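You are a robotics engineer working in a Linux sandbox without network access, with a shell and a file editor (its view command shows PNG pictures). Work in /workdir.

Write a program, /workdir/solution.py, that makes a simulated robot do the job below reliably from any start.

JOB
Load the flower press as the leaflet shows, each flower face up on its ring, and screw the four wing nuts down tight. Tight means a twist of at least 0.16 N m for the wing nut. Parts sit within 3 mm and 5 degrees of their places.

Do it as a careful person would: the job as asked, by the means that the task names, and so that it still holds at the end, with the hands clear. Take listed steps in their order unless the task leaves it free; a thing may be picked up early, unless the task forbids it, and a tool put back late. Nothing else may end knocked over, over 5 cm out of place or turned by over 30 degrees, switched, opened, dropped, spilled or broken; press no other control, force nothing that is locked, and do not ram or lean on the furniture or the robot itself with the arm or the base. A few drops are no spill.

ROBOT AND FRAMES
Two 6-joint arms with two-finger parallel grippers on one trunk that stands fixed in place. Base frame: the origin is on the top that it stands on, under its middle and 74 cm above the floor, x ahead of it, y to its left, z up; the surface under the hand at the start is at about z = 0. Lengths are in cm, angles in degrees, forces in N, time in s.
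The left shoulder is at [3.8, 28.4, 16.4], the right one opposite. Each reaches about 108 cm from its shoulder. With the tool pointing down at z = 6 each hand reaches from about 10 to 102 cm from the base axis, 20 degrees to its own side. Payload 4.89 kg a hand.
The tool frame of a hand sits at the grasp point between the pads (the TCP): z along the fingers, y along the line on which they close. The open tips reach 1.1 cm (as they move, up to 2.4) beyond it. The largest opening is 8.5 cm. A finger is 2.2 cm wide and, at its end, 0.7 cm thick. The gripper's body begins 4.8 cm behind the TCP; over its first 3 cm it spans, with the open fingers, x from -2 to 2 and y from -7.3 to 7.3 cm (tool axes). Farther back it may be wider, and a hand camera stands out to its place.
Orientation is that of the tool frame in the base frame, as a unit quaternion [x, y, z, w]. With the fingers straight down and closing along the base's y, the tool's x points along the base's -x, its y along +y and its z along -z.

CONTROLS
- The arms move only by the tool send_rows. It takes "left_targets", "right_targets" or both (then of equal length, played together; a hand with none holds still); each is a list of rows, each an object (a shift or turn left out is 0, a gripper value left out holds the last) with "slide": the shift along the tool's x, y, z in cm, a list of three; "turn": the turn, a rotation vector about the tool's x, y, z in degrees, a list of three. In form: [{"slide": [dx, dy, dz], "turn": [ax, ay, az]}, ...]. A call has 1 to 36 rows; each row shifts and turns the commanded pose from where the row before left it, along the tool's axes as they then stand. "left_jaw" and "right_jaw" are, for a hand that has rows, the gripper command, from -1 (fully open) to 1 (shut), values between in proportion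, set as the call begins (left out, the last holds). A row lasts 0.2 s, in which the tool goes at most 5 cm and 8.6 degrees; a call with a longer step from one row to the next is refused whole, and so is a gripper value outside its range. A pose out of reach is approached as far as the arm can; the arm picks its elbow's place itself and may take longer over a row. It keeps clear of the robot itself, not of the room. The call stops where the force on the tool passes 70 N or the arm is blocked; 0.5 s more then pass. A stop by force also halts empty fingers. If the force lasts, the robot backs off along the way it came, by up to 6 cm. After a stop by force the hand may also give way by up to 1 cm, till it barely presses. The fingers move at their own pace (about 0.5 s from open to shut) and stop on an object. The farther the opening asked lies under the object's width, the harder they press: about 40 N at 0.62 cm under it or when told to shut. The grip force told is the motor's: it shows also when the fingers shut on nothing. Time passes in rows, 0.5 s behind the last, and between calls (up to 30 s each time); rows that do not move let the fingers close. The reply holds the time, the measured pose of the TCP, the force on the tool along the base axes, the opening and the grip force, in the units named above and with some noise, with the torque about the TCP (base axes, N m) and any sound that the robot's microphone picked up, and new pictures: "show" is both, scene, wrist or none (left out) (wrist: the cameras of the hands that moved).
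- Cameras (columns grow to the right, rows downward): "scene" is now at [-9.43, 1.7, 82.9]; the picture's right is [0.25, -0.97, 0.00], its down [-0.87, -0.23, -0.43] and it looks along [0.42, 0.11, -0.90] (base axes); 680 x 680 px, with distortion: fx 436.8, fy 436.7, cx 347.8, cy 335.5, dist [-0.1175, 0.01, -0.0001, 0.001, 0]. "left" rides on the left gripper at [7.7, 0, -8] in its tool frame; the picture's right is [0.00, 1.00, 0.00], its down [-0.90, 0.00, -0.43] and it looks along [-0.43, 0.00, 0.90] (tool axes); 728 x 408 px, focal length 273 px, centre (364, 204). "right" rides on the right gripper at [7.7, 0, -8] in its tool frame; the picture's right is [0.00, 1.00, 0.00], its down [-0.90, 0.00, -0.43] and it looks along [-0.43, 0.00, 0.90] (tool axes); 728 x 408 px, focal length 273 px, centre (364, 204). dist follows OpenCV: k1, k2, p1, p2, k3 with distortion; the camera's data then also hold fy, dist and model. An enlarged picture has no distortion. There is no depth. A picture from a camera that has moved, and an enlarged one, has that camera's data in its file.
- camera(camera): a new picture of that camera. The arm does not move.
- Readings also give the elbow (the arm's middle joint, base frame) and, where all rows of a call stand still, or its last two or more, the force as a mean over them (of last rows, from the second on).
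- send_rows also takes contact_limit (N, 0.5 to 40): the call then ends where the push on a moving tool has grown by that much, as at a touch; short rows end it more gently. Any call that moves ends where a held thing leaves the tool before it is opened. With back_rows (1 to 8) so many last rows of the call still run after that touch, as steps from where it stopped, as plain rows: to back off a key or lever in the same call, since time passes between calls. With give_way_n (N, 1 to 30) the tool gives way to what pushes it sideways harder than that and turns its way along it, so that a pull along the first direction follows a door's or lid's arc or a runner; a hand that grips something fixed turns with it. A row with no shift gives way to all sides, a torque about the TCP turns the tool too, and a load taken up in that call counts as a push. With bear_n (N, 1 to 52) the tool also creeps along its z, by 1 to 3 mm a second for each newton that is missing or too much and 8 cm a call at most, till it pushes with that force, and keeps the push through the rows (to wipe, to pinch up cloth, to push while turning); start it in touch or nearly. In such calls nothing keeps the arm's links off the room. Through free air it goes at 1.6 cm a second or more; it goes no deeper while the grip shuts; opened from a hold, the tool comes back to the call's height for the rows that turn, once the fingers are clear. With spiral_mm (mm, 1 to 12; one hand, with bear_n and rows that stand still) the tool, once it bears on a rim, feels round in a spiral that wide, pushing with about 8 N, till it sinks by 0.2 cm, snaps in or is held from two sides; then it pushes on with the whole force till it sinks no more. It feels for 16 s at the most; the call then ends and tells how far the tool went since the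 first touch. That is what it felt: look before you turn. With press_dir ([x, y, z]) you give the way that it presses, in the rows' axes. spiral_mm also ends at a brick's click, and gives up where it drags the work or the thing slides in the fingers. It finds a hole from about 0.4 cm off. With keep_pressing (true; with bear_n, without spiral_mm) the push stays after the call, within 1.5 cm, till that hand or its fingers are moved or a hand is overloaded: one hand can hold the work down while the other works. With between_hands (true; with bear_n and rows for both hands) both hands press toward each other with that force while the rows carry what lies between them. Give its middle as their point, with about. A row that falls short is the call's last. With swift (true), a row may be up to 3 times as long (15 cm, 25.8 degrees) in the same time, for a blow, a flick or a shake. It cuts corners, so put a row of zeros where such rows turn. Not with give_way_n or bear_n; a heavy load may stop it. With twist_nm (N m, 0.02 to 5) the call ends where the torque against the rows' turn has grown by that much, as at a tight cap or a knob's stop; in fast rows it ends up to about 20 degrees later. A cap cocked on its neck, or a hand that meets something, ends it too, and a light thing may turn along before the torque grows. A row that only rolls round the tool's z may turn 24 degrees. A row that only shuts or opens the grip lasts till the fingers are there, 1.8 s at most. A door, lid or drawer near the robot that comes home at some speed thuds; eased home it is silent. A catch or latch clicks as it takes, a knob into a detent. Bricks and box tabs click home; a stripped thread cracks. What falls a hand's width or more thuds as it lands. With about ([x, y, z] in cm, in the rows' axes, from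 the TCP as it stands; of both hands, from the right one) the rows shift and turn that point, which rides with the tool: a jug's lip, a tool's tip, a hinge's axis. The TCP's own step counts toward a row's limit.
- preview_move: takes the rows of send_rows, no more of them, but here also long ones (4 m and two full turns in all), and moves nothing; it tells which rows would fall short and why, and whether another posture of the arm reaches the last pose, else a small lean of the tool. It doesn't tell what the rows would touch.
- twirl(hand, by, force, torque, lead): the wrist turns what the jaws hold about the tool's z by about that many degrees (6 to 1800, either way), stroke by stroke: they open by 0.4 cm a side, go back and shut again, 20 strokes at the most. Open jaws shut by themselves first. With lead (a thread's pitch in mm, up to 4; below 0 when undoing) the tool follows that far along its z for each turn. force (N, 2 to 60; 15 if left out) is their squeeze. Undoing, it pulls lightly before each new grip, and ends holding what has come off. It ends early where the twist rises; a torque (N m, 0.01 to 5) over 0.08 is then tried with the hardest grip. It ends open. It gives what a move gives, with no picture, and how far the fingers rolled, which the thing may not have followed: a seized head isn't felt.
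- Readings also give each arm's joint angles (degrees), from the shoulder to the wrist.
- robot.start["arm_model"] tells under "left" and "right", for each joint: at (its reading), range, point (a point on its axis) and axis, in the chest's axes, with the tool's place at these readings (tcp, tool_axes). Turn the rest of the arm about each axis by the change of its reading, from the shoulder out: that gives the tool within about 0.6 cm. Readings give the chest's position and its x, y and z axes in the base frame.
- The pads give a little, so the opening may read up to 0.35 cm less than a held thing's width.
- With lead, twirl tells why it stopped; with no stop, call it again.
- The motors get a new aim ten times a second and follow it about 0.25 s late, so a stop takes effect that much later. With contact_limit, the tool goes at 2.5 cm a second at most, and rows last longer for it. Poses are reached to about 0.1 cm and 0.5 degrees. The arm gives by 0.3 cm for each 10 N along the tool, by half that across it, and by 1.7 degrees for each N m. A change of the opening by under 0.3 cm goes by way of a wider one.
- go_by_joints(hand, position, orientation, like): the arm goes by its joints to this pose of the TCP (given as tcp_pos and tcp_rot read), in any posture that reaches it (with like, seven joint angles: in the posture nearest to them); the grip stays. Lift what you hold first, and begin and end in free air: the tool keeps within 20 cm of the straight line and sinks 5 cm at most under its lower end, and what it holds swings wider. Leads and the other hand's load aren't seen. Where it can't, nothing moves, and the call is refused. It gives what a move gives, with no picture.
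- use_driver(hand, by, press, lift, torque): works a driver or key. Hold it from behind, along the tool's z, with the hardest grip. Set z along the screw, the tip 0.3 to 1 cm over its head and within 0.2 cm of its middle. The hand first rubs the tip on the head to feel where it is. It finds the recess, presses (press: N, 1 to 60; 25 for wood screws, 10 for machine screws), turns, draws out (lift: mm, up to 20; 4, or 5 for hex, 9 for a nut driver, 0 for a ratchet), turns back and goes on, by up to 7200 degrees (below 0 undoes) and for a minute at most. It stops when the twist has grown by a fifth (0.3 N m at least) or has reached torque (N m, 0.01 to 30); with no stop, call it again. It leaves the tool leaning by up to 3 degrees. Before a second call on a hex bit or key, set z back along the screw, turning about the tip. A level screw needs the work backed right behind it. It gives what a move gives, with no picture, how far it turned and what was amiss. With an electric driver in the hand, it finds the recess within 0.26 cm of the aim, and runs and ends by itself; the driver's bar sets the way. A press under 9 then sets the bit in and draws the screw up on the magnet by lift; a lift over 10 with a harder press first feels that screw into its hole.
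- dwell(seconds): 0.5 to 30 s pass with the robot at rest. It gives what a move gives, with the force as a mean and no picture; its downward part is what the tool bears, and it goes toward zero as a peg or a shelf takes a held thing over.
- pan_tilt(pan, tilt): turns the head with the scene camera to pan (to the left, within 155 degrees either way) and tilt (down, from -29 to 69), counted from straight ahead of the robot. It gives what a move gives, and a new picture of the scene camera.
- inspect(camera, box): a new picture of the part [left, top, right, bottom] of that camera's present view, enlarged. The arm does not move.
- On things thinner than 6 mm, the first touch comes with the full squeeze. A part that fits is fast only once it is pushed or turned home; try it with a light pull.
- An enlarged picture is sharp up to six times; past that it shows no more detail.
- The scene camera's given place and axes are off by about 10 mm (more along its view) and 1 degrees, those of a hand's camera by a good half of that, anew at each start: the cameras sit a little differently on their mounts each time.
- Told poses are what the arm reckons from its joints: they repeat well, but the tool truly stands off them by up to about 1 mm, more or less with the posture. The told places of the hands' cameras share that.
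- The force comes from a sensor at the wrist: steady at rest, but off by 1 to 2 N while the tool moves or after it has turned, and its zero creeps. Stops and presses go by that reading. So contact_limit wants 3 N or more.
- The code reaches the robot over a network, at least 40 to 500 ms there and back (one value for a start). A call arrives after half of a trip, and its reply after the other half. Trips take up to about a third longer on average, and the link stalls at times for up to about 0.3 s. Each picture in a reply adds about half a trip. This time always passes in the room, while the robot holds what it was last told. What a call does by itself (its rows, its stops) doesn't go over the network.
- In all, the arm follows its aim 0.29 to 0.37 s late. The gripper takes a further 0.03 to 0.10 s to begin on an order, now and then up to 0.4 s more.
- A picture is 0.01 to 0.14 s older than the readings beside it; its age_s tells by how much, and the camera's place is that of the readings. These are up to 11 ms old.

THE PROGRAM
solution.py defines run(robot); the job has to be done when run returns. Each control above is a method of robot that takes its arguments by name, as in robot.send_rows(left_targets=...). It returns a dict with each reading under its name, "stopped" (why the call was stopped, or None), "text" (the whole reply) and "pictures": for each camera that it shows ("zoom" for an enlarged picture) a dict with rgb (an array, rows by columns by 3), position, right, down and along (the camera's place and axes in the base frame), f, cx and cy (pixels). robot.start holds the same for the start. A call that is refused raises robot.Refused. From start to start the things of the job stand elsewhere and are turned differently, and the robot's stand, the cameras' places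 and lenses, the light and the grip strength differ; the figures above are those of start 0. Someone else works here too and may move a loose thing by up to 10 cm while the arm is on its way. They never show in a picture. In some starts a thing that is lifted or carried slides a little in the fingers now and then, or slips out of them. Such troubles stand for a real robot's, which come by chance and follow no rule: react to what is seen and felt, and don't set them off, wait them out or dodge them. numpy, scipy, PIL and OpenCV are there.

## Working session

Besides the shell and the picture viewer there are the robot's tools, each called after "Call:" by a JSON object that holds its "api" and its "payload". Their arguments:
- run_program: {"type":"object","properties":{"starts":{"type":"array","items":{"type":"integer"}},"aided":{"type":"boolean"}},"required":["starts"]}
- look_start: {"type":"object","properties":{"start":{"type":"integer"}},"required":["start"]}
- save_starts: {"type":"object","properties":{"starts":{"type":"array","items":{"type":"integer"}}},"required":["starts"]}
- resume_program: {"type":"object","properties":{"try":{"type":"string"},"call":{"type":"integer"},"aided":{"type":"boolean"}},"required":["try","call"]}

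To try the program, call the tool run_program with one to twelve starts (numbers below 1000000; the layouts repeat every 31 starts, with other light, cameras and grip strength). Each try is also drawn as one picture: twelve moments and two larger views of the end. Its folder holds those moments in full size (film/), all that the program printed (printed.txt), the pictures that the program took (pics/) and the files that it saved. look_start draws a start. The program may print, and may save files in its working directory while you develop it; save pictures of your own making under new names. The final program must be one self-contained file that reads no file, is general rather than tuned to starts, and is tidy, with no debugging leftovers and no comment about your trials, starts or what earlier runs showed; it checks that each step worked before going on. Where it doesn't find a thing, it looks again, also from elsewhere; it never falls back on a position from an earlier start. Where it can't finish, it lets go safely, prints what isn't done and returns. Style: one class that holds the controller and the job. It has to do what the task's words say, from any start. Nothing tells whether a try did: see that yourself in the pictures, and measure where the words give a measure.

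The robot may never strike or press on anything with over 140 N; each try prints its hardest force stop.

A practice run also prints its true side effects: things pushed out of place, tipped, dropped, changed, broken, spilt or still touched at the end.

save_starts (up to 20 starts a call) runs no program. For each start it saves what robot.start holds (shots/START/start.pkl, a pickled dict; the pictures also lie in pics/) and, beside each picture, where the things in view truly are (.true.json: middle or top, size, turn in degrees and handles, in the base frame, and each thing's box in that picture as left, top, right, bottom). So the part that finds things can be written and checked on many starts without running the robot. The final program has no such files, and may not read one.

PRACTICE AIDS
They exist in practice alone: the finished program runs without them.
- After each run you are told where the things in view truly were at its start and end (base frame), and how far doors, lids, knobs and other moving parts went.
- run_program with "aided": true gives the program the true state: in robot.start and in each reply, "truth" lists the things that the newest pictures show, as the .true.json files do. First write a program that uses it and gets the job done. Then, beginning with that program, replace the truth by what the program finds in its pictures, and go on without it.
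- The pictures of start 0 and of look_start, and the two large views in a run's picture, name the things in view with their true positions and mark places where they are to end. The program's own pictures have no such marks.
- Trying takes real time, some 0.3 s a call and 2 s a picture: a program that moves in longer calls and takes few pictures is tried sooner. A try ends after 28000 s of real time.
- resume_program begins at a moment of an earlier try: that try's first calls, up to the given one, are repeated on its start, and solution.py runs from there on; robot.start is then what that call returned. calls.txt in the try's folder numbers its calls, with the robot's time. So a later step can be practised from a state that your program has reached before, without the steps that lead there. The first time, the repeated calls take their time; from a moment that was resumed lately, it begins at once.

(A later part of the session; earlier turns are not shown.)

View /tmp/m.png

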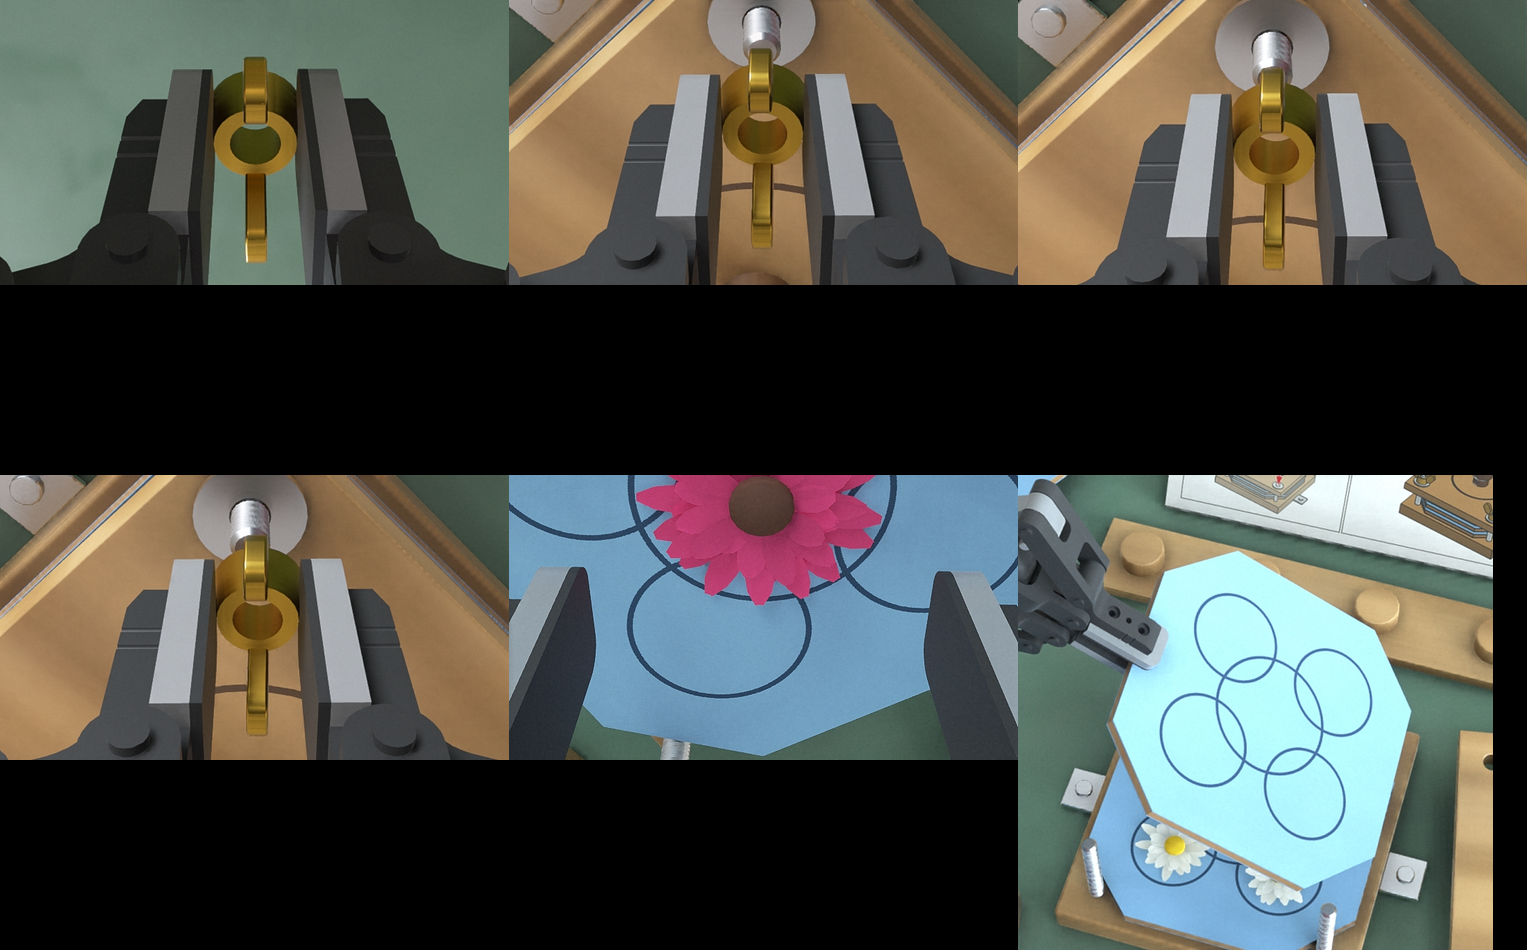

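```bash
cd /workdir; ls; wc -l src/*.py dev/hooks.py; cat dev/mk.sh; cat dev/full.py; cat dev/hooks.py
```

```text
__pycache__
dev
pics
runs
shots
solution.py
src
start0
   103 src/00_head.py
   138 src/10_geom.py
   191 src/15_clear.py
    95 src/20_motion.py
   208 src/30_vision.py
   136 src/35_find.py
   194 src/40_survey.py
   169 src/50_pads.py
   277 src/55_pick.py
    31 src/60_board.py
   139 src/65_bolts.py
    79 src/80_job.py
    37 dev/hooks.py
  1797 total
#!/bin/bash
# mk.sh experiment.py [checkpoint.pkl]
cat /workdir/src/[0-8]*.py /workdir/dev/hooks.py "$1" > /workdir/solution.py
if [ -n "$2" ]; then python3 - "$2" >> /workdir/solution.py <<'P'
import sys,pickle,base64,zlib
d=pickle.load(open(sys.argv[1],'rb'))
for p in d['start']['pictures'].values(): p['rgb']=getattr(p['rgb'],'shape',p['rgb'])
print('BLOB=%r'%base64.b85encode(zlib.compress(pickle.dumps(d))).decode())
P
fi
python3 -m py_compile /workdir/solution.py


import pickle, os
np.set_printoptions(precision=2,suppress=True,linewidth=200)
def _debug(s,*a):
    print(f"[{s.now['t']:.0f}s #{getattr(s,'ncalls',0)}]",*[round(float(x),3) if isinstance(x,(float,np.floating)) else x for x in a],file=open('log.txt','a'))
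FlowerPress.debug=_debug
_call=FlowerPress.call
def _counted(s,control,**k):
    s.ncalls=getattr(s,'ncalls',0)+1
    r=_call(s,control,**k)
    keys=set(r)-{'text','pictures'}
    extra=[l for l in r['text'].splitlines() if l.split(':')[0] not in keys or l.split(':')[0] not in _START]
    print(f"#{s.ncalls} {control}",{a:(b if not a.endswith('targets') else len(b)) for a,b in k.items()},*[f"{h[0]}={r.get(h+'_tcp_pos')} j={r.get(h+'_joint angles')} w={r.get(h+'_width')} F={r.get(h+'_wrist_force')}" for h in ('left','right') if h+'_targets' in k],' | '.join(extra)[:600],file=open('text.txt','a'))
    return r
_START={'t','chest position','chest axes','head pan, tilt'}|{h+'_'+x for h in ('left','right') for x in ('tcp_pos','tcp_rot','wrist_force','torque','width','finger_force','joint angles','elbow')}
FlowerPress.call=_counted
STATE=('things','press','stack','bolts','corrections','gains','mounts','load','ncalls')
def checkpoint(s,name):
    d={k:v for k,v in s.__dict__.items() if k not in ('robot','now','arms','models','finders','whole')}
    d['told']=s.whole['scene'].told
    d['start']={'arm_model':s.robot.start['arm_model'],'pictures':{c:{**p,'rgb':p['rgb'].shape} for c,p in s.robot.start['pictures'].items()}}
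    pickle.dump(d,open(f'ck_{name}_{s.ncalls}.pkl','wb')); s.debug('checkpoint',name)
def restore(robot,blob):
    import base64,zlib
    d=pickle.loads(zlib.decompress(base64.b85decode(blob)))
    st=d.pop('start')
    for p in st['pictures'].values(): p['rgb']=np.zeros(p['rgb'],np.uint8)
    robot.start.update(st)
    s=FlowerPress(robot); s.whole['scene'].told=d.pop('told'); s.__dict__.update(d); [t.__dict__.setdefault("measured",False) for t in s.things]; return s
def show(s,h,tag=''):
    t=s.now
    s.debug(tag, h, t[h+'_tcp_pos'], 'F', t[h+'_wrist_force'], 'T', t[h+'_torque'], 'w', t[h+'_width'], t[h+'_finger_force'], t.get('stopped') or '')
def truth(rep,name):
    return [(t['centre'],t['yaw'],t['tilt']) for t in rep.get('truth',[]) if t['name']==name and abs(t['centre'][0]-31)<12] or ''
def bevelfix(s):
    for h in s.arms: s.corrections[h]=np.linalg.inv(s.mounts[h])@s.frame((0,0,0.13))@s.mounts[h]@s.corrections[h]
    T=s.whole['scene'].told; s.corrections['scene']=np.linalg.inv(T)@s.frame((0,0,-0.13))@T@s.corrections['scene']
```

```bash
cd /workdir; cat src/00_head.py src/10_geom.py src/15_clear.py src/20_motion.py
```

```text
"""Loads the flower press: pad, daisies, pad, gerbera, pad, top board, washers, wing nuts."""
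from contextlib import suppress
from functools import partial
from itertools import combinations, islice, product, takewhile
from types import SimpleNamespace

import cv2
import numpy as np
from scipy import ndimage
from scipy.optimize import least_squares
from scipy.spatial.transform import Rotation

UP = np.array([0.0, 0.0, 1.0])
ORIGIN = (0.0, 0.0, 0.0)
NO_LOAD = np.zeros((0, 4))
OTHER = {"left": "right", "right": "left"}
CORNERS = ((1, 1), (1, -1), (-1, -1), (-1, 1))
CROSSWISE = ((1, 1), (-1, -1), (1, -1), (-1, 1))

# Sizes of the parts, in cm.
BASE_HALF, BASE_TOP, BEVEL = 8.0, 1.8, 0.13
BOLT_OFFSET, BOLT_TOP, BOLT_TIP_RADIUS = 6.2, 7.7, 0.3
BLOCK_HALF, BLOCK_TOP = 4.5, 2.5
PAD_HALF, PAD_SIDE_HALF, PAD_THICK = 7.4, 4.2, 0.7
RING_OFFSET, RING_RADIUS, MIDDLE_RING_RADIUS = 2.915, 2.245, 2.955
BOARD_HALF, BOARD_THICK, BOARD_RING_RADIUS = 8.0, 1.2, 4.09
FLOWER_THICK, HEART_HEIGHT, FLOWER_TOP = 0.5, 0.3, 2.3
WASHER_RADIUS, WASHER_HOLE, WASHER_THICK, WASHER_TOP, WASHER_SPACING = 1.2, 0.42, 0.2, 2.0, 5.0
BOSS_HEIGHT, BOSS_RADIUS, BORE_RADIUS, THREAD_PITCH = 1.0, 0.72, 0.43, 0.125
POT_RADIUS, POT_TOP = 7.0, 13.0
LEAFLET_HALF, LEAFLET_LENGTH, LEAFLET_SLOPE = 21.0, 33.0, 54.0

# Parts that are gripped from above: their width between the fingers, how far under that the fingers are told
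# to go, how far the finger tips reach below the face that is measured, that face's height above the part's
# foot, and the heights that the part may lie on.
GRIPS = {
    "daisy": SimpleNamespace(width=4.0, squeeze=0.11, depth=0.5, face=HEART_HEIGHT, rests=(2.0, 0, 1.0)),
    "gerbera": SimpleNamespace(width=5.44, squeeze=0.11, depth=0.5, face=HEART_HEIGHT, rests=(2.0, 0, 1.0)),
    "board": SimpleNamespace(width=3.0, squeeze=3.0, depth=-0.6, face=BOARD_THICK, rests=(BLOCK_TOP, 0)),
    "washer": SimpleNamespace(width=2.4, squeeze=0.55, depth=0.6, face=WASHER_THICK, rests=(1.8, 0, 0.8)),
    "nut": SimpleNamespace(width=1.5, squeeze=0.8, depth=0.78, face=BOSS_HEIGHT, rests=(0, 0.8)),
    "wings": SimpleNamespace(width=3.85, squeeze=0.7, depth=0.75, face=BOSS_HEIGHT, rests=(0, 0.8)),
}
FLOWERS = ("daisy", "gerbera")
FINGER_HALF = 1.1
# How far the idle arm may be swung outward, and how far a hand may lean to reach in beside an arm's foot.
SWINGS, LEANS = (0, 90, 145), (0, -20, -35, -50, -62)
# Pinching a pad: the openings of the fingers, how far they reach over its edge, and its slope in degrees.
SCOOP_OPENING, LOWER_OPENING, PAD_DEPTH, PAD_SLOPE = 4.0, 2.8, 1.6, 31.0
# Turning a wing nut: the two openings of the fingers, the wrist angle at which a stroke ends, and the twist in N m.
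ASTRIDE_WINGS, CLEAR_OF_WINGS, STROKE_END, AIMED_TWIST = 2.1, 4.8, 100, 0.24
TRIES = 6

# The room that each thing takes: middles and half sizes of boxes, from the middle of its upper face.
BOXES = {
    "stack": [((0, 0, -3), (8, 8, 3))],
    "bolts": [((6.2 * x, 6.2 * y, 3), (0.4, 0.4, 2.9)) for x, y in CORNERS],
    "pad": [((0, 0, -2), half) for half in ((7.4, 4.2, 2), (4.2, 7.4, 2), (6.2, 6.2, 2))],
    "block": [((0, 0, -2), (4.5, 4.5, 2))],
    "board": [((0, 0, -2), (8, 8, 2)), ((0, 0, 1.5), (1.5, 1.5, 1.5))],
    "daisy": [((0, 0, -1.5), (2, 2, 1.5))],
    "gerbera": [((0, 0, -1.5), (2.7, 2.7, 1.5))],
    "washer": [((0, 0, -1), (1.2, 1.2, 1))],
    "nut": [((0, 0, 0), (1.9, 0.9, 1.5))],
    "lid": [((0, 0, 1.5), (1.5, 1.5, 1.5))],
    "fitted nut": [((0, 0, 0), (1.9, 1.9, 1.2))],
    "pot": [((0, 0, -6), half) for half in ((7.5, 3.2, 8), (3.2, 7.5, 8), (5.8, 5.8, 8))],
    "leaflet": [((16.5, 0, -1), (17.5, 22, 1.5))],
    "wall": [((20, 0, 0), (20, 200, 200))],
}

# Colours are log(red / green) and log(blue / green).
TABLE_COLOUR = (-0.21, -0.16)
LIGHTER, GREENER = (1, 1, 1), (-1, 1, 0)
# Which of x, y, z and the turns about them a fit may change.
LEVEL, FLOATING, FREE = [0, 1, 5], [0, 1, 2, 5], [0, 1, 2, 3, 4, 5]


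class FlowerPress:
    """Controller and job. Poses are 4x4 matrices in the base frame, in cm."""

    def __init__(self, robot):
        self.robot = robot
        self.now = dict(robot.start)
        self.arms = {hand: self.read_arm(hand) for hand in ("left", "right")}
        self.things, self.rail_places, self.failed_grips = [], [], []
        self.press = {}
        self.stack = self.bolts = self.rail = self.held = None
        self.level = BASE_TOP
        self.pad_shift = np.eye(4)
        self.busy, self.swing = "left", 0
        self.load = {hand: NO_LOAD for hand in self.arms}
        pictures = robot.start["pictures"]
        self.mounts = {hand: np.linalg.inv(self.pose(hand)) @ self.told_pose(pictures[hand]) for hand in self.arms}
        self.corrections = {camera: np.eye(4) for camera in pictures}
        self.gains = {camera: np.ones(3) for camera in pictures}
        for camera, picture in pictures.items():
            self.balance_colours(camera, picture)
        self.whole = {camera: self.view(camera, picture) for camera, picture in pictures.items()}
        self.models = self.make_models()
        self.finders = {"pad": self.find_pads, "board": self.find_boards, "daisy": self.find_daisies,
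                        "gerbera": self.find_gerberas, "washer": self.find_washers, "nut": self.find_nuts}

    # ------------------------------------------------------------ geometry

    @staticmethod
    def frame(position=(0, 0, 0), rotation=None):
        pose = np.eye(4)
        pose[:3, 3] = position
        if rotation is not None:
            pose[:3, :3] = rotation
        return pose

    @staticmethod
    def spin(axis, degrees):
        return cv2.Rodrigues(np.asarray(axis, float) * np.radians(degrees))[0]

    @staticmethod
    def apply(pose, points):
        return np.asarray(points, float) @ pose[:3, :3].T + pose[:3, 3]

    @staticmethod
    def wrap(angle, period=360.0):
        return (angle + period / 2) % period - period / 2

    @staticmethod
    def yaw_of(pose):
        return np.degrees(np.arctan2(pose[1, 0], pose[0, 0]))

    @staticmethod
    def angle_about(axis, start, end):
        start, end = start - axis * (axis @ start), end - axis * (axis @ end)
        return np.degrees(np.arctan2(axis @ np.cross(start, end), start @ end))

    @staticmethod
    def gap(start, end):
        """Distance and angle from one pose to another."""
        turn = Rotation.from_matrix(start[:3, :3].T @ end[:3, :3]).magnitude()
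        return np.linalg.norm(end[:3, 3] - start[:3, 3]), np.degrees(turn)

    @staticmethod
    def coordinates(pose):
        """Position, and rotation vector in degrees."""
        return np.r_[pose[:3, 3], Rotation.from_matrix(pose[:3, :3]).as_rotvec(degrees=True)]

    def flat(self, position, yaw=0.0):
        return self.frame(position, self.spin(UP, yaw))

    def shifted(self, pose, shift):
        return self.frame(shift) @ pose

    def pointing_down(self, position, yaw=0.0, lean=0.0):
        """Tool pose with the fingers down; the camera looks toward yaw, more so with lean."""
        return self.frame(position, self.spin(UP, yaw) @ self.spin((0, 1, 0), 180 - lean))

    def between(self, start, end, share):
        turn = Rotation.from_matrix(start[:3, :3].T @ end[:3, :3]).as_rotvec()
        return self.frame(start[:3, 3] + share * (end[:3, 3] - start[:3, 3]),
                          start[:3, :3] @ cv2.Rodrigues(turn * share)[0])

    @staticmethod
    def tip_reach(opening):
        """How far the finger tips stand beyond the TCP."""
        return 2.4 - 0.93 * (5.715 - np.sqrt(5.715 ** 2 - (opening / 2 - 0.5) ** 2))

    # ---------------------------------------------------------- kinematics

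    def read_arm(self, hand):
        model = self.robot.start["arm_model"][hand]
        real = [i for i, axis in enumerate(model["axis"]) if any(axis)]
        chest = self.frame(self.now["chest position"], np.array(self.now["chest axes"]).T)
        axes = np.array(model["axis"])[real] @ chest[:3, :3].T
        axes /= np.linalg.norm(axes, axis=1, keepdims=True)
        points = self.apply(chest, np.array(model["point"])[real])
        tool_axes = Rotation.from_matrix(np.array(model["tool_axes"]).T).as_matrix()
        tool = chest @ self.frame(model["tcp"], tool_axes)
        wrist = points[5] + axes[5] * (axes[5] @ (points[4] - points[5]))
        elbow_cap = points[2] + axes[1] * (axes[1] @ (points[1] - points[2]))
        outward = (points[4] - points[3]) / np.linalg.norm(points[4] - points[3])
        onward = (wrist - points[4]) / np.linalg.norm(wrist - points[4])
        links = [(0, points[0], points[1] + 0.1 * (points[1] - points[0]), 6.5),
                 (1, points[1], elbow_cap, 6.0), (2, points[2], points[3], 4.5),
                 (3, points[3] - 4 * outward, points[4], 4.2), (4, points[4] - 4 * onward, wrist, 4.2),
                 (5, wrist - 4 * tool[:3, 2], tool[:3, 3] - 11.5 * tool[:3, 2], 4.0)]
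        return SimpleNamespace(real=real, at=np.array(model["at"])[real], axes=axes, points=points, tool=tool,
                               limits=np.array(model["range"])[real], wrist=wrist, links=links)

    def joints(self, hand):
        return np.array(self.now[hand + "_joint angles"], float)[self.arms[hand].real]

    def winding(self, hand, joints=None):
        """The angle of the wrist's last joint, counted the way that the tool turns about its own z."""
        arm = self.arms[hand]
        return (self.joints(hand) if joints is None else joints)[5] * np.sign(arm.axes[5] @ arm.tool[:3, 2])

    def link_moves(self, hand, joints):
        arm, move, moves = self.arms[hand], np.eye(4), []
        for axis, point, turn in zip(arm.axes, arm.points, joints - arm.at):
            rotation = self.spin(axis, turn)
            move = move @ self.frame(point - rotation @ point, rotation)
            moves.append(move)
        return moves

    def forward(self, hand, joints):
        return self.link_moves(hand, joints)[-1] @ self.arms[hand].tool

    def inverse(self, hand, pose):
        """Joint angles for a tool pose in the elbow-up posture, or None where there are none."""
        arm = self.arms[hand]
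        foot, normal = arm.points[0], arm.axes[1]
        move = pose @ np.linalg.inv(arm.tool)
        wrist = self.apply(move, arm.wrist) - foot
        offset, radius = (arm.wrist - foot) @ normal, np.hypot(*wrist[:2])
        if radius < abs(offset) + 2.5:
            return None
        pan = self.angle_about(UP, normal, wrist) + np.degrees(np.arccos(offset / radius))
        rotation = self.spin(UP, -pan) @ move[:3, :3]
        roll_axis = rotation @ arm.axes[5]
        if abs(roll_axis @ normal) > 0.96:
            return None
        pitch = self.angle_about(normal, np.cross(normal, arm.axes[5]), np.cross(normal, roll_axis))
        pitched = self.spin(normal, pitch)
        swing = self.angle_about(pitched @ arm.axes[4], pitched @ arm.axes[5], roll_axis)
        swung = pitched @ self.spin(arm.axes[4], swing)
        roll = self.angle_about(roll_axis, swung @ arm.tool[:3, 0], rotation @ arm.tool[:3, 0])
        end = foot + self.spin(UP, -pan) @ wrist + pitched @ (arm.points[3] - arm.wrist)
        upper, fore, span = (v - normal * (v @ normal) for v in (
            arm.points[2] - arm.points[1], arm.points[3] - arm.points[2], end - arm.points[1]))
        cosine = (span @ span - upper @ upper - fore @ fore) / (2 * np.linalg.norm(upper) * np.linalg.norm(fore))
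        if abs(cosine) > 0.97:
            return None
        bent = self.angle_about(normal, upper, fore)
        bend = np.sign(bent) * np.degrees(np.arccos(cosine)) - bent
        lift = self.angle_about(normal, upper + self.spin(normal, bend) @ fore, span)
        turns = np.array([pan * arm.axes[0][2], lift, bend * np.sign(arm.axes[2] @ normal),
                          (pitch - lift - bend) * np.sign(arm.axes[3] @ normal), swing, roll])
        middle = arm.limits.mean(axis=1)
        joints = middle + self.wrap(arm.at + turns - middle)
        inside = (joints > arm.limits[:, 0] + 4) & (joints < arm.limits[:, 1] - 4)
        return joints if inside.all() else None

    # ----------------------------------------------------------- clearance

    def boxes(self, ignore):
        """Moves into the frames of the things' boxes, and the boxes' half sizes."""
        boxes = [(np.linalg.inv(thing.pose @ self.frame(middle)), half) for thing in self.things
                 if not any(thing is other for other in ignore) for middle, half in BOXES[thing.kind]]
        boxes.append((self.frame((0, 0, 50)), (200, 200, 50 - 3 * any(other == "table" for other in ignore))))
        return [np.array(part) for part in zip(*boxes)]

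    def spheres(self, hand, joints, opening):
        """Rows of x, y, z, radius that cover the upper arm, the rest of the arm, and the hand with its load."""
        arm, moves, parts = self.arms[hand], self.link_moves(hand, joints), []
        for link, start, end, radius in arm.links:
            points = np.linspace(start, end, int(np.linalg.norm(end - start) / 3) + 2)
            parts.append(np.c_[self.apply(moves[link], points), np.full(len(points), radius)])
        half = opening / 2
        tool = [(0, 0, -7.5, 2.8), (7.7, 0, -8.5, 2.4), (5, 0, -10.5, 2.0)]
        for side in (-1, 1):
            tool += [(0, side * (4.5 + opening / 10), -6.5, 2.0), (0, side * (half + 1.2), -3.0, 1.5),
                     (0, side * (half + 0.3), self.tip_reach(opening) - 1.2, 1.1)]
        tool = np.vstack([tool, self.load[hand]])
        tool[:, :3] = self.apply(moves[-1] @ arm.tool, tool[:, :3])
        return np.vstack(parts[:2]), np.vstack(parts[2:]), tool

    @staticmethod
    def sphere_gap(first, second):
        distance = np.linalg.norm(first[:, None, :3] - second[None, :, :3], axis=2)
        return (distance - first[:, None, 3] - second[None, :, 3]).min()

    def gauge(self, hand, opening=None, ignore=()):
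        """A function that gives, for an arm's joint angles, the least gap between it and all else.

        ignore holds things to leave out; with "table" that too, and with "parked" the other arm counts as parked.
        """
        opening = self.width(hand) if opening is None else opening
        other = OTHER[hand]
        parked = any(item == "parked" for item in ignore)
        posture = self.inverse(other, self.parking(other)) if parked else self.joints(other)
        feet = np.array([(*arm.points[0][:2], z, 6.5) for arm in self.arms.values() for z in range(1, 18, 4)])
        mast = np.vstack([np.linspace((0, 0, 10, 2.2), (-14, 0, 80, 2.2), 24), (0, 0, 1, 5.5), (0, 0, 9, 5), (-7, 0, 10, 3)])
        mast[:, :3] = self.apply(self.flat(ORIGIN, self.now["head pan, tilt"][0]), mast[:, :3])
        others = np.vstack([*self.spheres(other, posture, self.width(other)), mast])
        into, halves = self.boxes(ignore)

        def room(joints):
            upper, arm, tool = self.spheres(hand, joints, opening)
            moving, own = np.vstack([arm, tool]), np.vstack([feet, upper])
            out = np.abs(moving[:, :3] @ into[:, :3, :3].transpose(0, 2, 1) + into[:, None, :3, 3]) - halves[:, None]
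            distance = np.linalg.norm(np.maximum(out, 0), axis=2) + np.minimum(out.max(axis=2), 0)
            return min(self.sphere_gap(np.vstack([upper, moving]), others) - 1.5, self.sphere_gap(arm[-12:], own) - 0.5,
                       self.sphere_gap(tool, own) - 1.8, (distance - moving[:, 3]).min())

        return room

    def postures(self, hand, poses):
        """Joint angles along a run of poses, or None if the arm can't follow them."""
        postures = []
        for pose in poses:
            joints = self.inverse(hand, pose)
            if joints is None or (postures and np.abs(joints - postures[-1]).max() > 45):
                return None
            postures.append(joints)
        return postures

    def clearance(self, hand, poses, opening=None, ignore=(), give_up=-np.inf):
        """Least gap between the arm and all else over a run of poses; -inf if it can't follow them."""
        postures, least = self.postures(hand, poses), np.inf
        if postures is None:
            return -np.inf
        for gap in map(self.gauge(hand, opening, ignore), postures):
            least = min(least, gap)
            if least <= give_up:
                break
        return least

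    def line(self, *poses):
        """Poses at short steps along straight lines through the given ones."""
        steps = [poses[0]]
        for start, end in zip(poses, poses[1:]):
            distance, angle = self.gap(start, end)
            count = int(max(distance / 3, angle / 7)) + 1
            steps += [self.between(start, end, (i + 1) / count) for i in range(count)]
        return steps

    def joint_steps(self, hand, first, last):
        """Joint angles at short, even steps from one posture to another."""
        distance = self.gap(self.forward(hand, first), self.forward(hand, last))[0]
        return list(np.linspace(first, last, int(max(np.abs(last - first).max() / 6, distance / 3.5)) + 2))

    def sweep(self, hand, start, end, postures=None):
        """Poses from one to another through the given postures, or with all joints turning evenly."""
        first, last = self.inverse(hand, start), self.inverse(hand, end)
        if first is None or last is None:
            return [start, end]
        postures = postures or self.joint_steps(hand, first, last)
        errors = [np.linalg.inv(self.forward(hand, joints)) @ pose for joints, pose in ((first, start), (last, end))]
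        return [self.forward(hand, joints) @ self.between(*errors, share)
                for joints, share in zip(postures, np.linspace(0, 1, len(postures)))]

    def explore(self, hand, ends, roomy):
        """Postures from one end to the other, found by growing a random tree from each until they meet; or None."""
        random = np.random.default_rng(0)

        def free(joints):
            again = self.inverse(hand, self.forward(hand, joints))
            return again is not None and np.abs(again - joints).max() < 3 and roomy(joints)

        def grow(tree, target):
            branch = tree[np.argmin([np.abs(branch[-1] - target).sum() for branch in tree])]
            for joints in takewhile(free, self.joint_steps(hand, branch[-1], target)[1:]):
                branch = branch + [joints]
                tree.append(branch)
            return branch

        trees = [[[end]] for end in ends]
        for turn in range(150):
            tip = grow(trees[turn % 2], ends[0] + random.random() * (ends[1] - ends[0]) + random.normal(0, 30, 6))[-1]
            if np.allclose(grow(trees[1 - turn % 2], tip)[-1], tip):
                way = grow(trees[0], tip) + grow(trees[1], tip)[::-1]
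                for _ in range(25):
                    first, last = np.sort(random.choice(len(way), 2, replace=False))
                    shortcut = self.joint_steps(hand, way[first], way[last])
                    if len(shortcut) <= last - first and all(map(free, shortcut)):
                        way[first:last + 1] = shortcut
                return way
        return None

    def detours(self, hand, start, goal):
        """Runs of poses from start to goal, from the most direct to the highest and widest."""
        foot = self.arms[hand].points[0]
        for wide, height in sorted(product((0, 10, 20), (0, 14, 20, 27, 36)), key=sum):
            first, last = (self.shifted(pose, UP * max(0, height - pose[2, 3])) for pose in (start, goal))
            for way in (self.line, partial(self.sweep, hand)):
                middle = way(first, last)
                if wide:
                    halfway = middle[len(middle) // 2]
                    outward = (halfway[:3, 3] - foot) * (1, 1, 0)
                    halfway = self.shifted(halfway, outward * wide / np.linalg.norm(outward))
                    middle = way(first, halfway) + way(halfway, last)[1:]
                yield self.line(start, first)[:-1] + middle + self.line(last, goal)[1:]

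    def routes(self, hand, start, goal, opening=None, ignore=()):
        """Clear runs of poses from start to goal: the plain ones with ample room, a winding one, then tight ones."""
        room, ends = self.gauge(hand, opening, ignore), [self.inverse(hand, pose) for pose in (start, goal)]
        if any(end is None for end in ends):
            return
        gaps = [room(end) for end in ends]

        def free(wanted, joints):
            """Near an end that has less room than is wanted, that much will do."""
            pose = self.forward(hand, joints)
            away = [np.dot(self.gap(pose, end), (1, 1 / 8)) for end in (start, goal)]
            return room(joints) > min(wanted, *(gap - 0.3 + max(0, far - 3) / 4 for gap, far in zip(gaps, away)))

        def plain(wanted):
            for poses in self.detours(hand, start, goal):
                postures = self.postures(hand, poses)
                if postures and all(free(wanted, joints) for joints in postures):
                    yield poses

        yield from plain(1.5)
        winding = self.explore(hand, ends, partial(free, 1.5))
        if winding:
            yield self.sweep(hand, start, goal, winding)
        yield from plain(0.2)

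    def in_reach(self, hand, poses):
        """Whether the robot itself finds that the arm can go through these poses from where it stands."""
        turns = [sum(np.multiply(self.gap(*pair), (1, 0.5))) for pair in zip(poses, poses[1:])]
        kept = list(range(len(poses)))
        while len(kept) > 36:
            kept.pop(1 + int(np.argmin([sum(turns[before:after]) for before, after in zip(kept, kept[2:])])))
        rows = self.rows(self.pose(hand), [poses[index] for index in kept], np.inf, np.inf)
        try:
            text = self.call("preview_move", **{hand + "_targets": rows})["text"]
        except self.robot.Refused:
            return False
        if "fall short" in text: self.debug("preview", hand, poses[-1][:3, 3], text[28:110])
        return "fall short" not in text

    def way_to(self, hand, goal, *onward, opening=None):
        """A clear route to goal that the arm can follow, and follow on from there; or None."""
        routes = islice(self.routes(hand, self.pose(hand), goal, opening), 1 if onward else 5)
        return next((poses for poses in routes if self.in_reach(hand, poses[1:] + list(onward))), None)

    def in_view(self, hand, pose, point):
        """How far the arm at a pose stays from the head camera's line of sight to a point."""
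        camera = self.whole["scene"].told[:3, 3]
        sight = np.c_[np.linspace(point, camera, 30)[4:], np.zeros(26)]
        return self.sphere_gap(sight, np.vstack(self.spheres(hand, self.inverse(hand, pose), 1.0)[:2]))

    # -------------------------------------------------------------- motion

    @staticmethod
    def require(condition, trouble):
        if not condition:
            raise RuntimeError(trouble)

    def call(self, control, **arguments):
        reply = getattr(self.robot, control)(**arguments)
        self.now.update(reply)
        return reply

    def pose(self, hand):
        return self.frame(self.now[hand + "_tcp_pos"], Rotation.from_quat(self.now[hand + "_tcp_rot"]).as_matrix())

    def width(self, hand):
        return self.now[hand + "_width"]

    def rows(self, start, poses, step, swing):
        rows = []
        for end in poses:
            distance, angle = self.gap(start, end)
            count = int(max(1, np.ceil(distance / step), np.ceil(angle / swing)))
            last = start
            for i in range(1, count + 1):
                pose = self.between(start, end, i / count)
                change = np.linalg.inv(last) @ pose
                turn = Rotation.from_matrix(change[:3, :3]).as_rotvec(degrees=True)
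                rows.append({"slide": change[:3, 3].tolist(), "turn": turn.tolist()})
                last = pose
            start = end
        return rows

    def move(self, hand, *poses, step=3.0, swing=8.0, opening=None, **options):
        """Takes the tool along straight lines through the poses; returns why it stopped, if it did."""
        rows = self.rows(self.pose(hand), poses, step, swing)
        if opening is not None:
            options[hand + "_jaw"] = self.jaw_value(opening)
        for first in range(0, len(rows), 36):
            stopped = self.call("send_rows", **{hand + "_targets": rows[first:first + 36]}, **options)["stopped"]
            if stopped:
                return stopped
        return None

    @staticmethod
    def jaw_value(opening):
        return float(np.clip(1 - opening / 4.25, -1, 1))

    def set_jaws(self, hand, opening):
        for _ in range(3):
            reply = self.call("send_rows", **{hand + "_targets": [{}], hand + "_jaw": self.jaw_value(opening)})
            if not reply["stopped"]:
                break
        return self.width(hand)

    def roll(self, hand, degrees, step=23.0, **options):
        """Turns the tool about its own axis; clockwise for a tool that points down."""
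        count = int(np.ceil(abs(degrees) / step))
        row = {"turn": [0, 0, float(degrees / count)]}
        return self.call("send_rows", **{hand + "_targets": [row] * count}, **options)["stopped"]

    def slide(self, hand, shift, step=1.0, **options):
        """Shifts the commanded pose along the base axes and leaves its orientation alone."""
        count = int(np.clip(np.ceil(np.linalg.norm(shift) / step), 1, 36))
        row = {"slide": (self.pose(hand)[:3, :3].T @ np.asarray(shift, float) / count).tolist()}
        return self.call("send_rows", **{hand + "_targets": [row] * count}, **options)["stopped"]

    def settle(self, hand, position, within=0.04, tries=5):
        """Nudges the TCP until it stands at position; the joints stick a little."""
        for _ in range(tries):
            error = np.asarray(position) - self.pose(hand)[:3, 3]
            if np.linalg.norm(error * (1, 1, 0.5)) <= within:
                return
            self.slide(hand, 0.8 * error)

    def travel(self, hand, goal, opening=None):
        """Goes to a pose in free air by a clear route."""
        self.busy = hand
        for _ in range(3):
            poses = self.way_to(hand, goal, opening=max(self.width(hand), opening or 0))
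            self.require(poses, f"the {hand} hand has no clear way to {goal[:3, 3].round()}")
            kept = [pose for last, pose in zip(poses, poses[1:]) if max(self.gap(last, pose)) > 0.01] or [goal]
            stopped = self.move(hand, *kept, step=4.5, swing=8.4, opening=opening)
            distance, angle = self.gap(self.pose(hand), goal)
            if not stopped and distance < 1.0 and angle < 3:
                return
            if stopped and not ("left the tool" in stopped and self.still_held(hand)):
                break
        raise RuntimeError(f"the {hand} hand did not get to {goal[:3, 3].round()}: {stopped or 'it fell short'}")

    def viewpoint(self, hand, position, yaw, slant):
        """Tool pose that puts the camera at a position, looking down and slant degrees toward yaw."""
        axes = self.spin(UP, yaw) @ self.spin((0, 1, 0), 180 - slant) @ self.spin(UP, 90)
        return self.frame(position, axes) @ np.linalg.inv(self.mounts[hand] @ self.corrections[hand])
```

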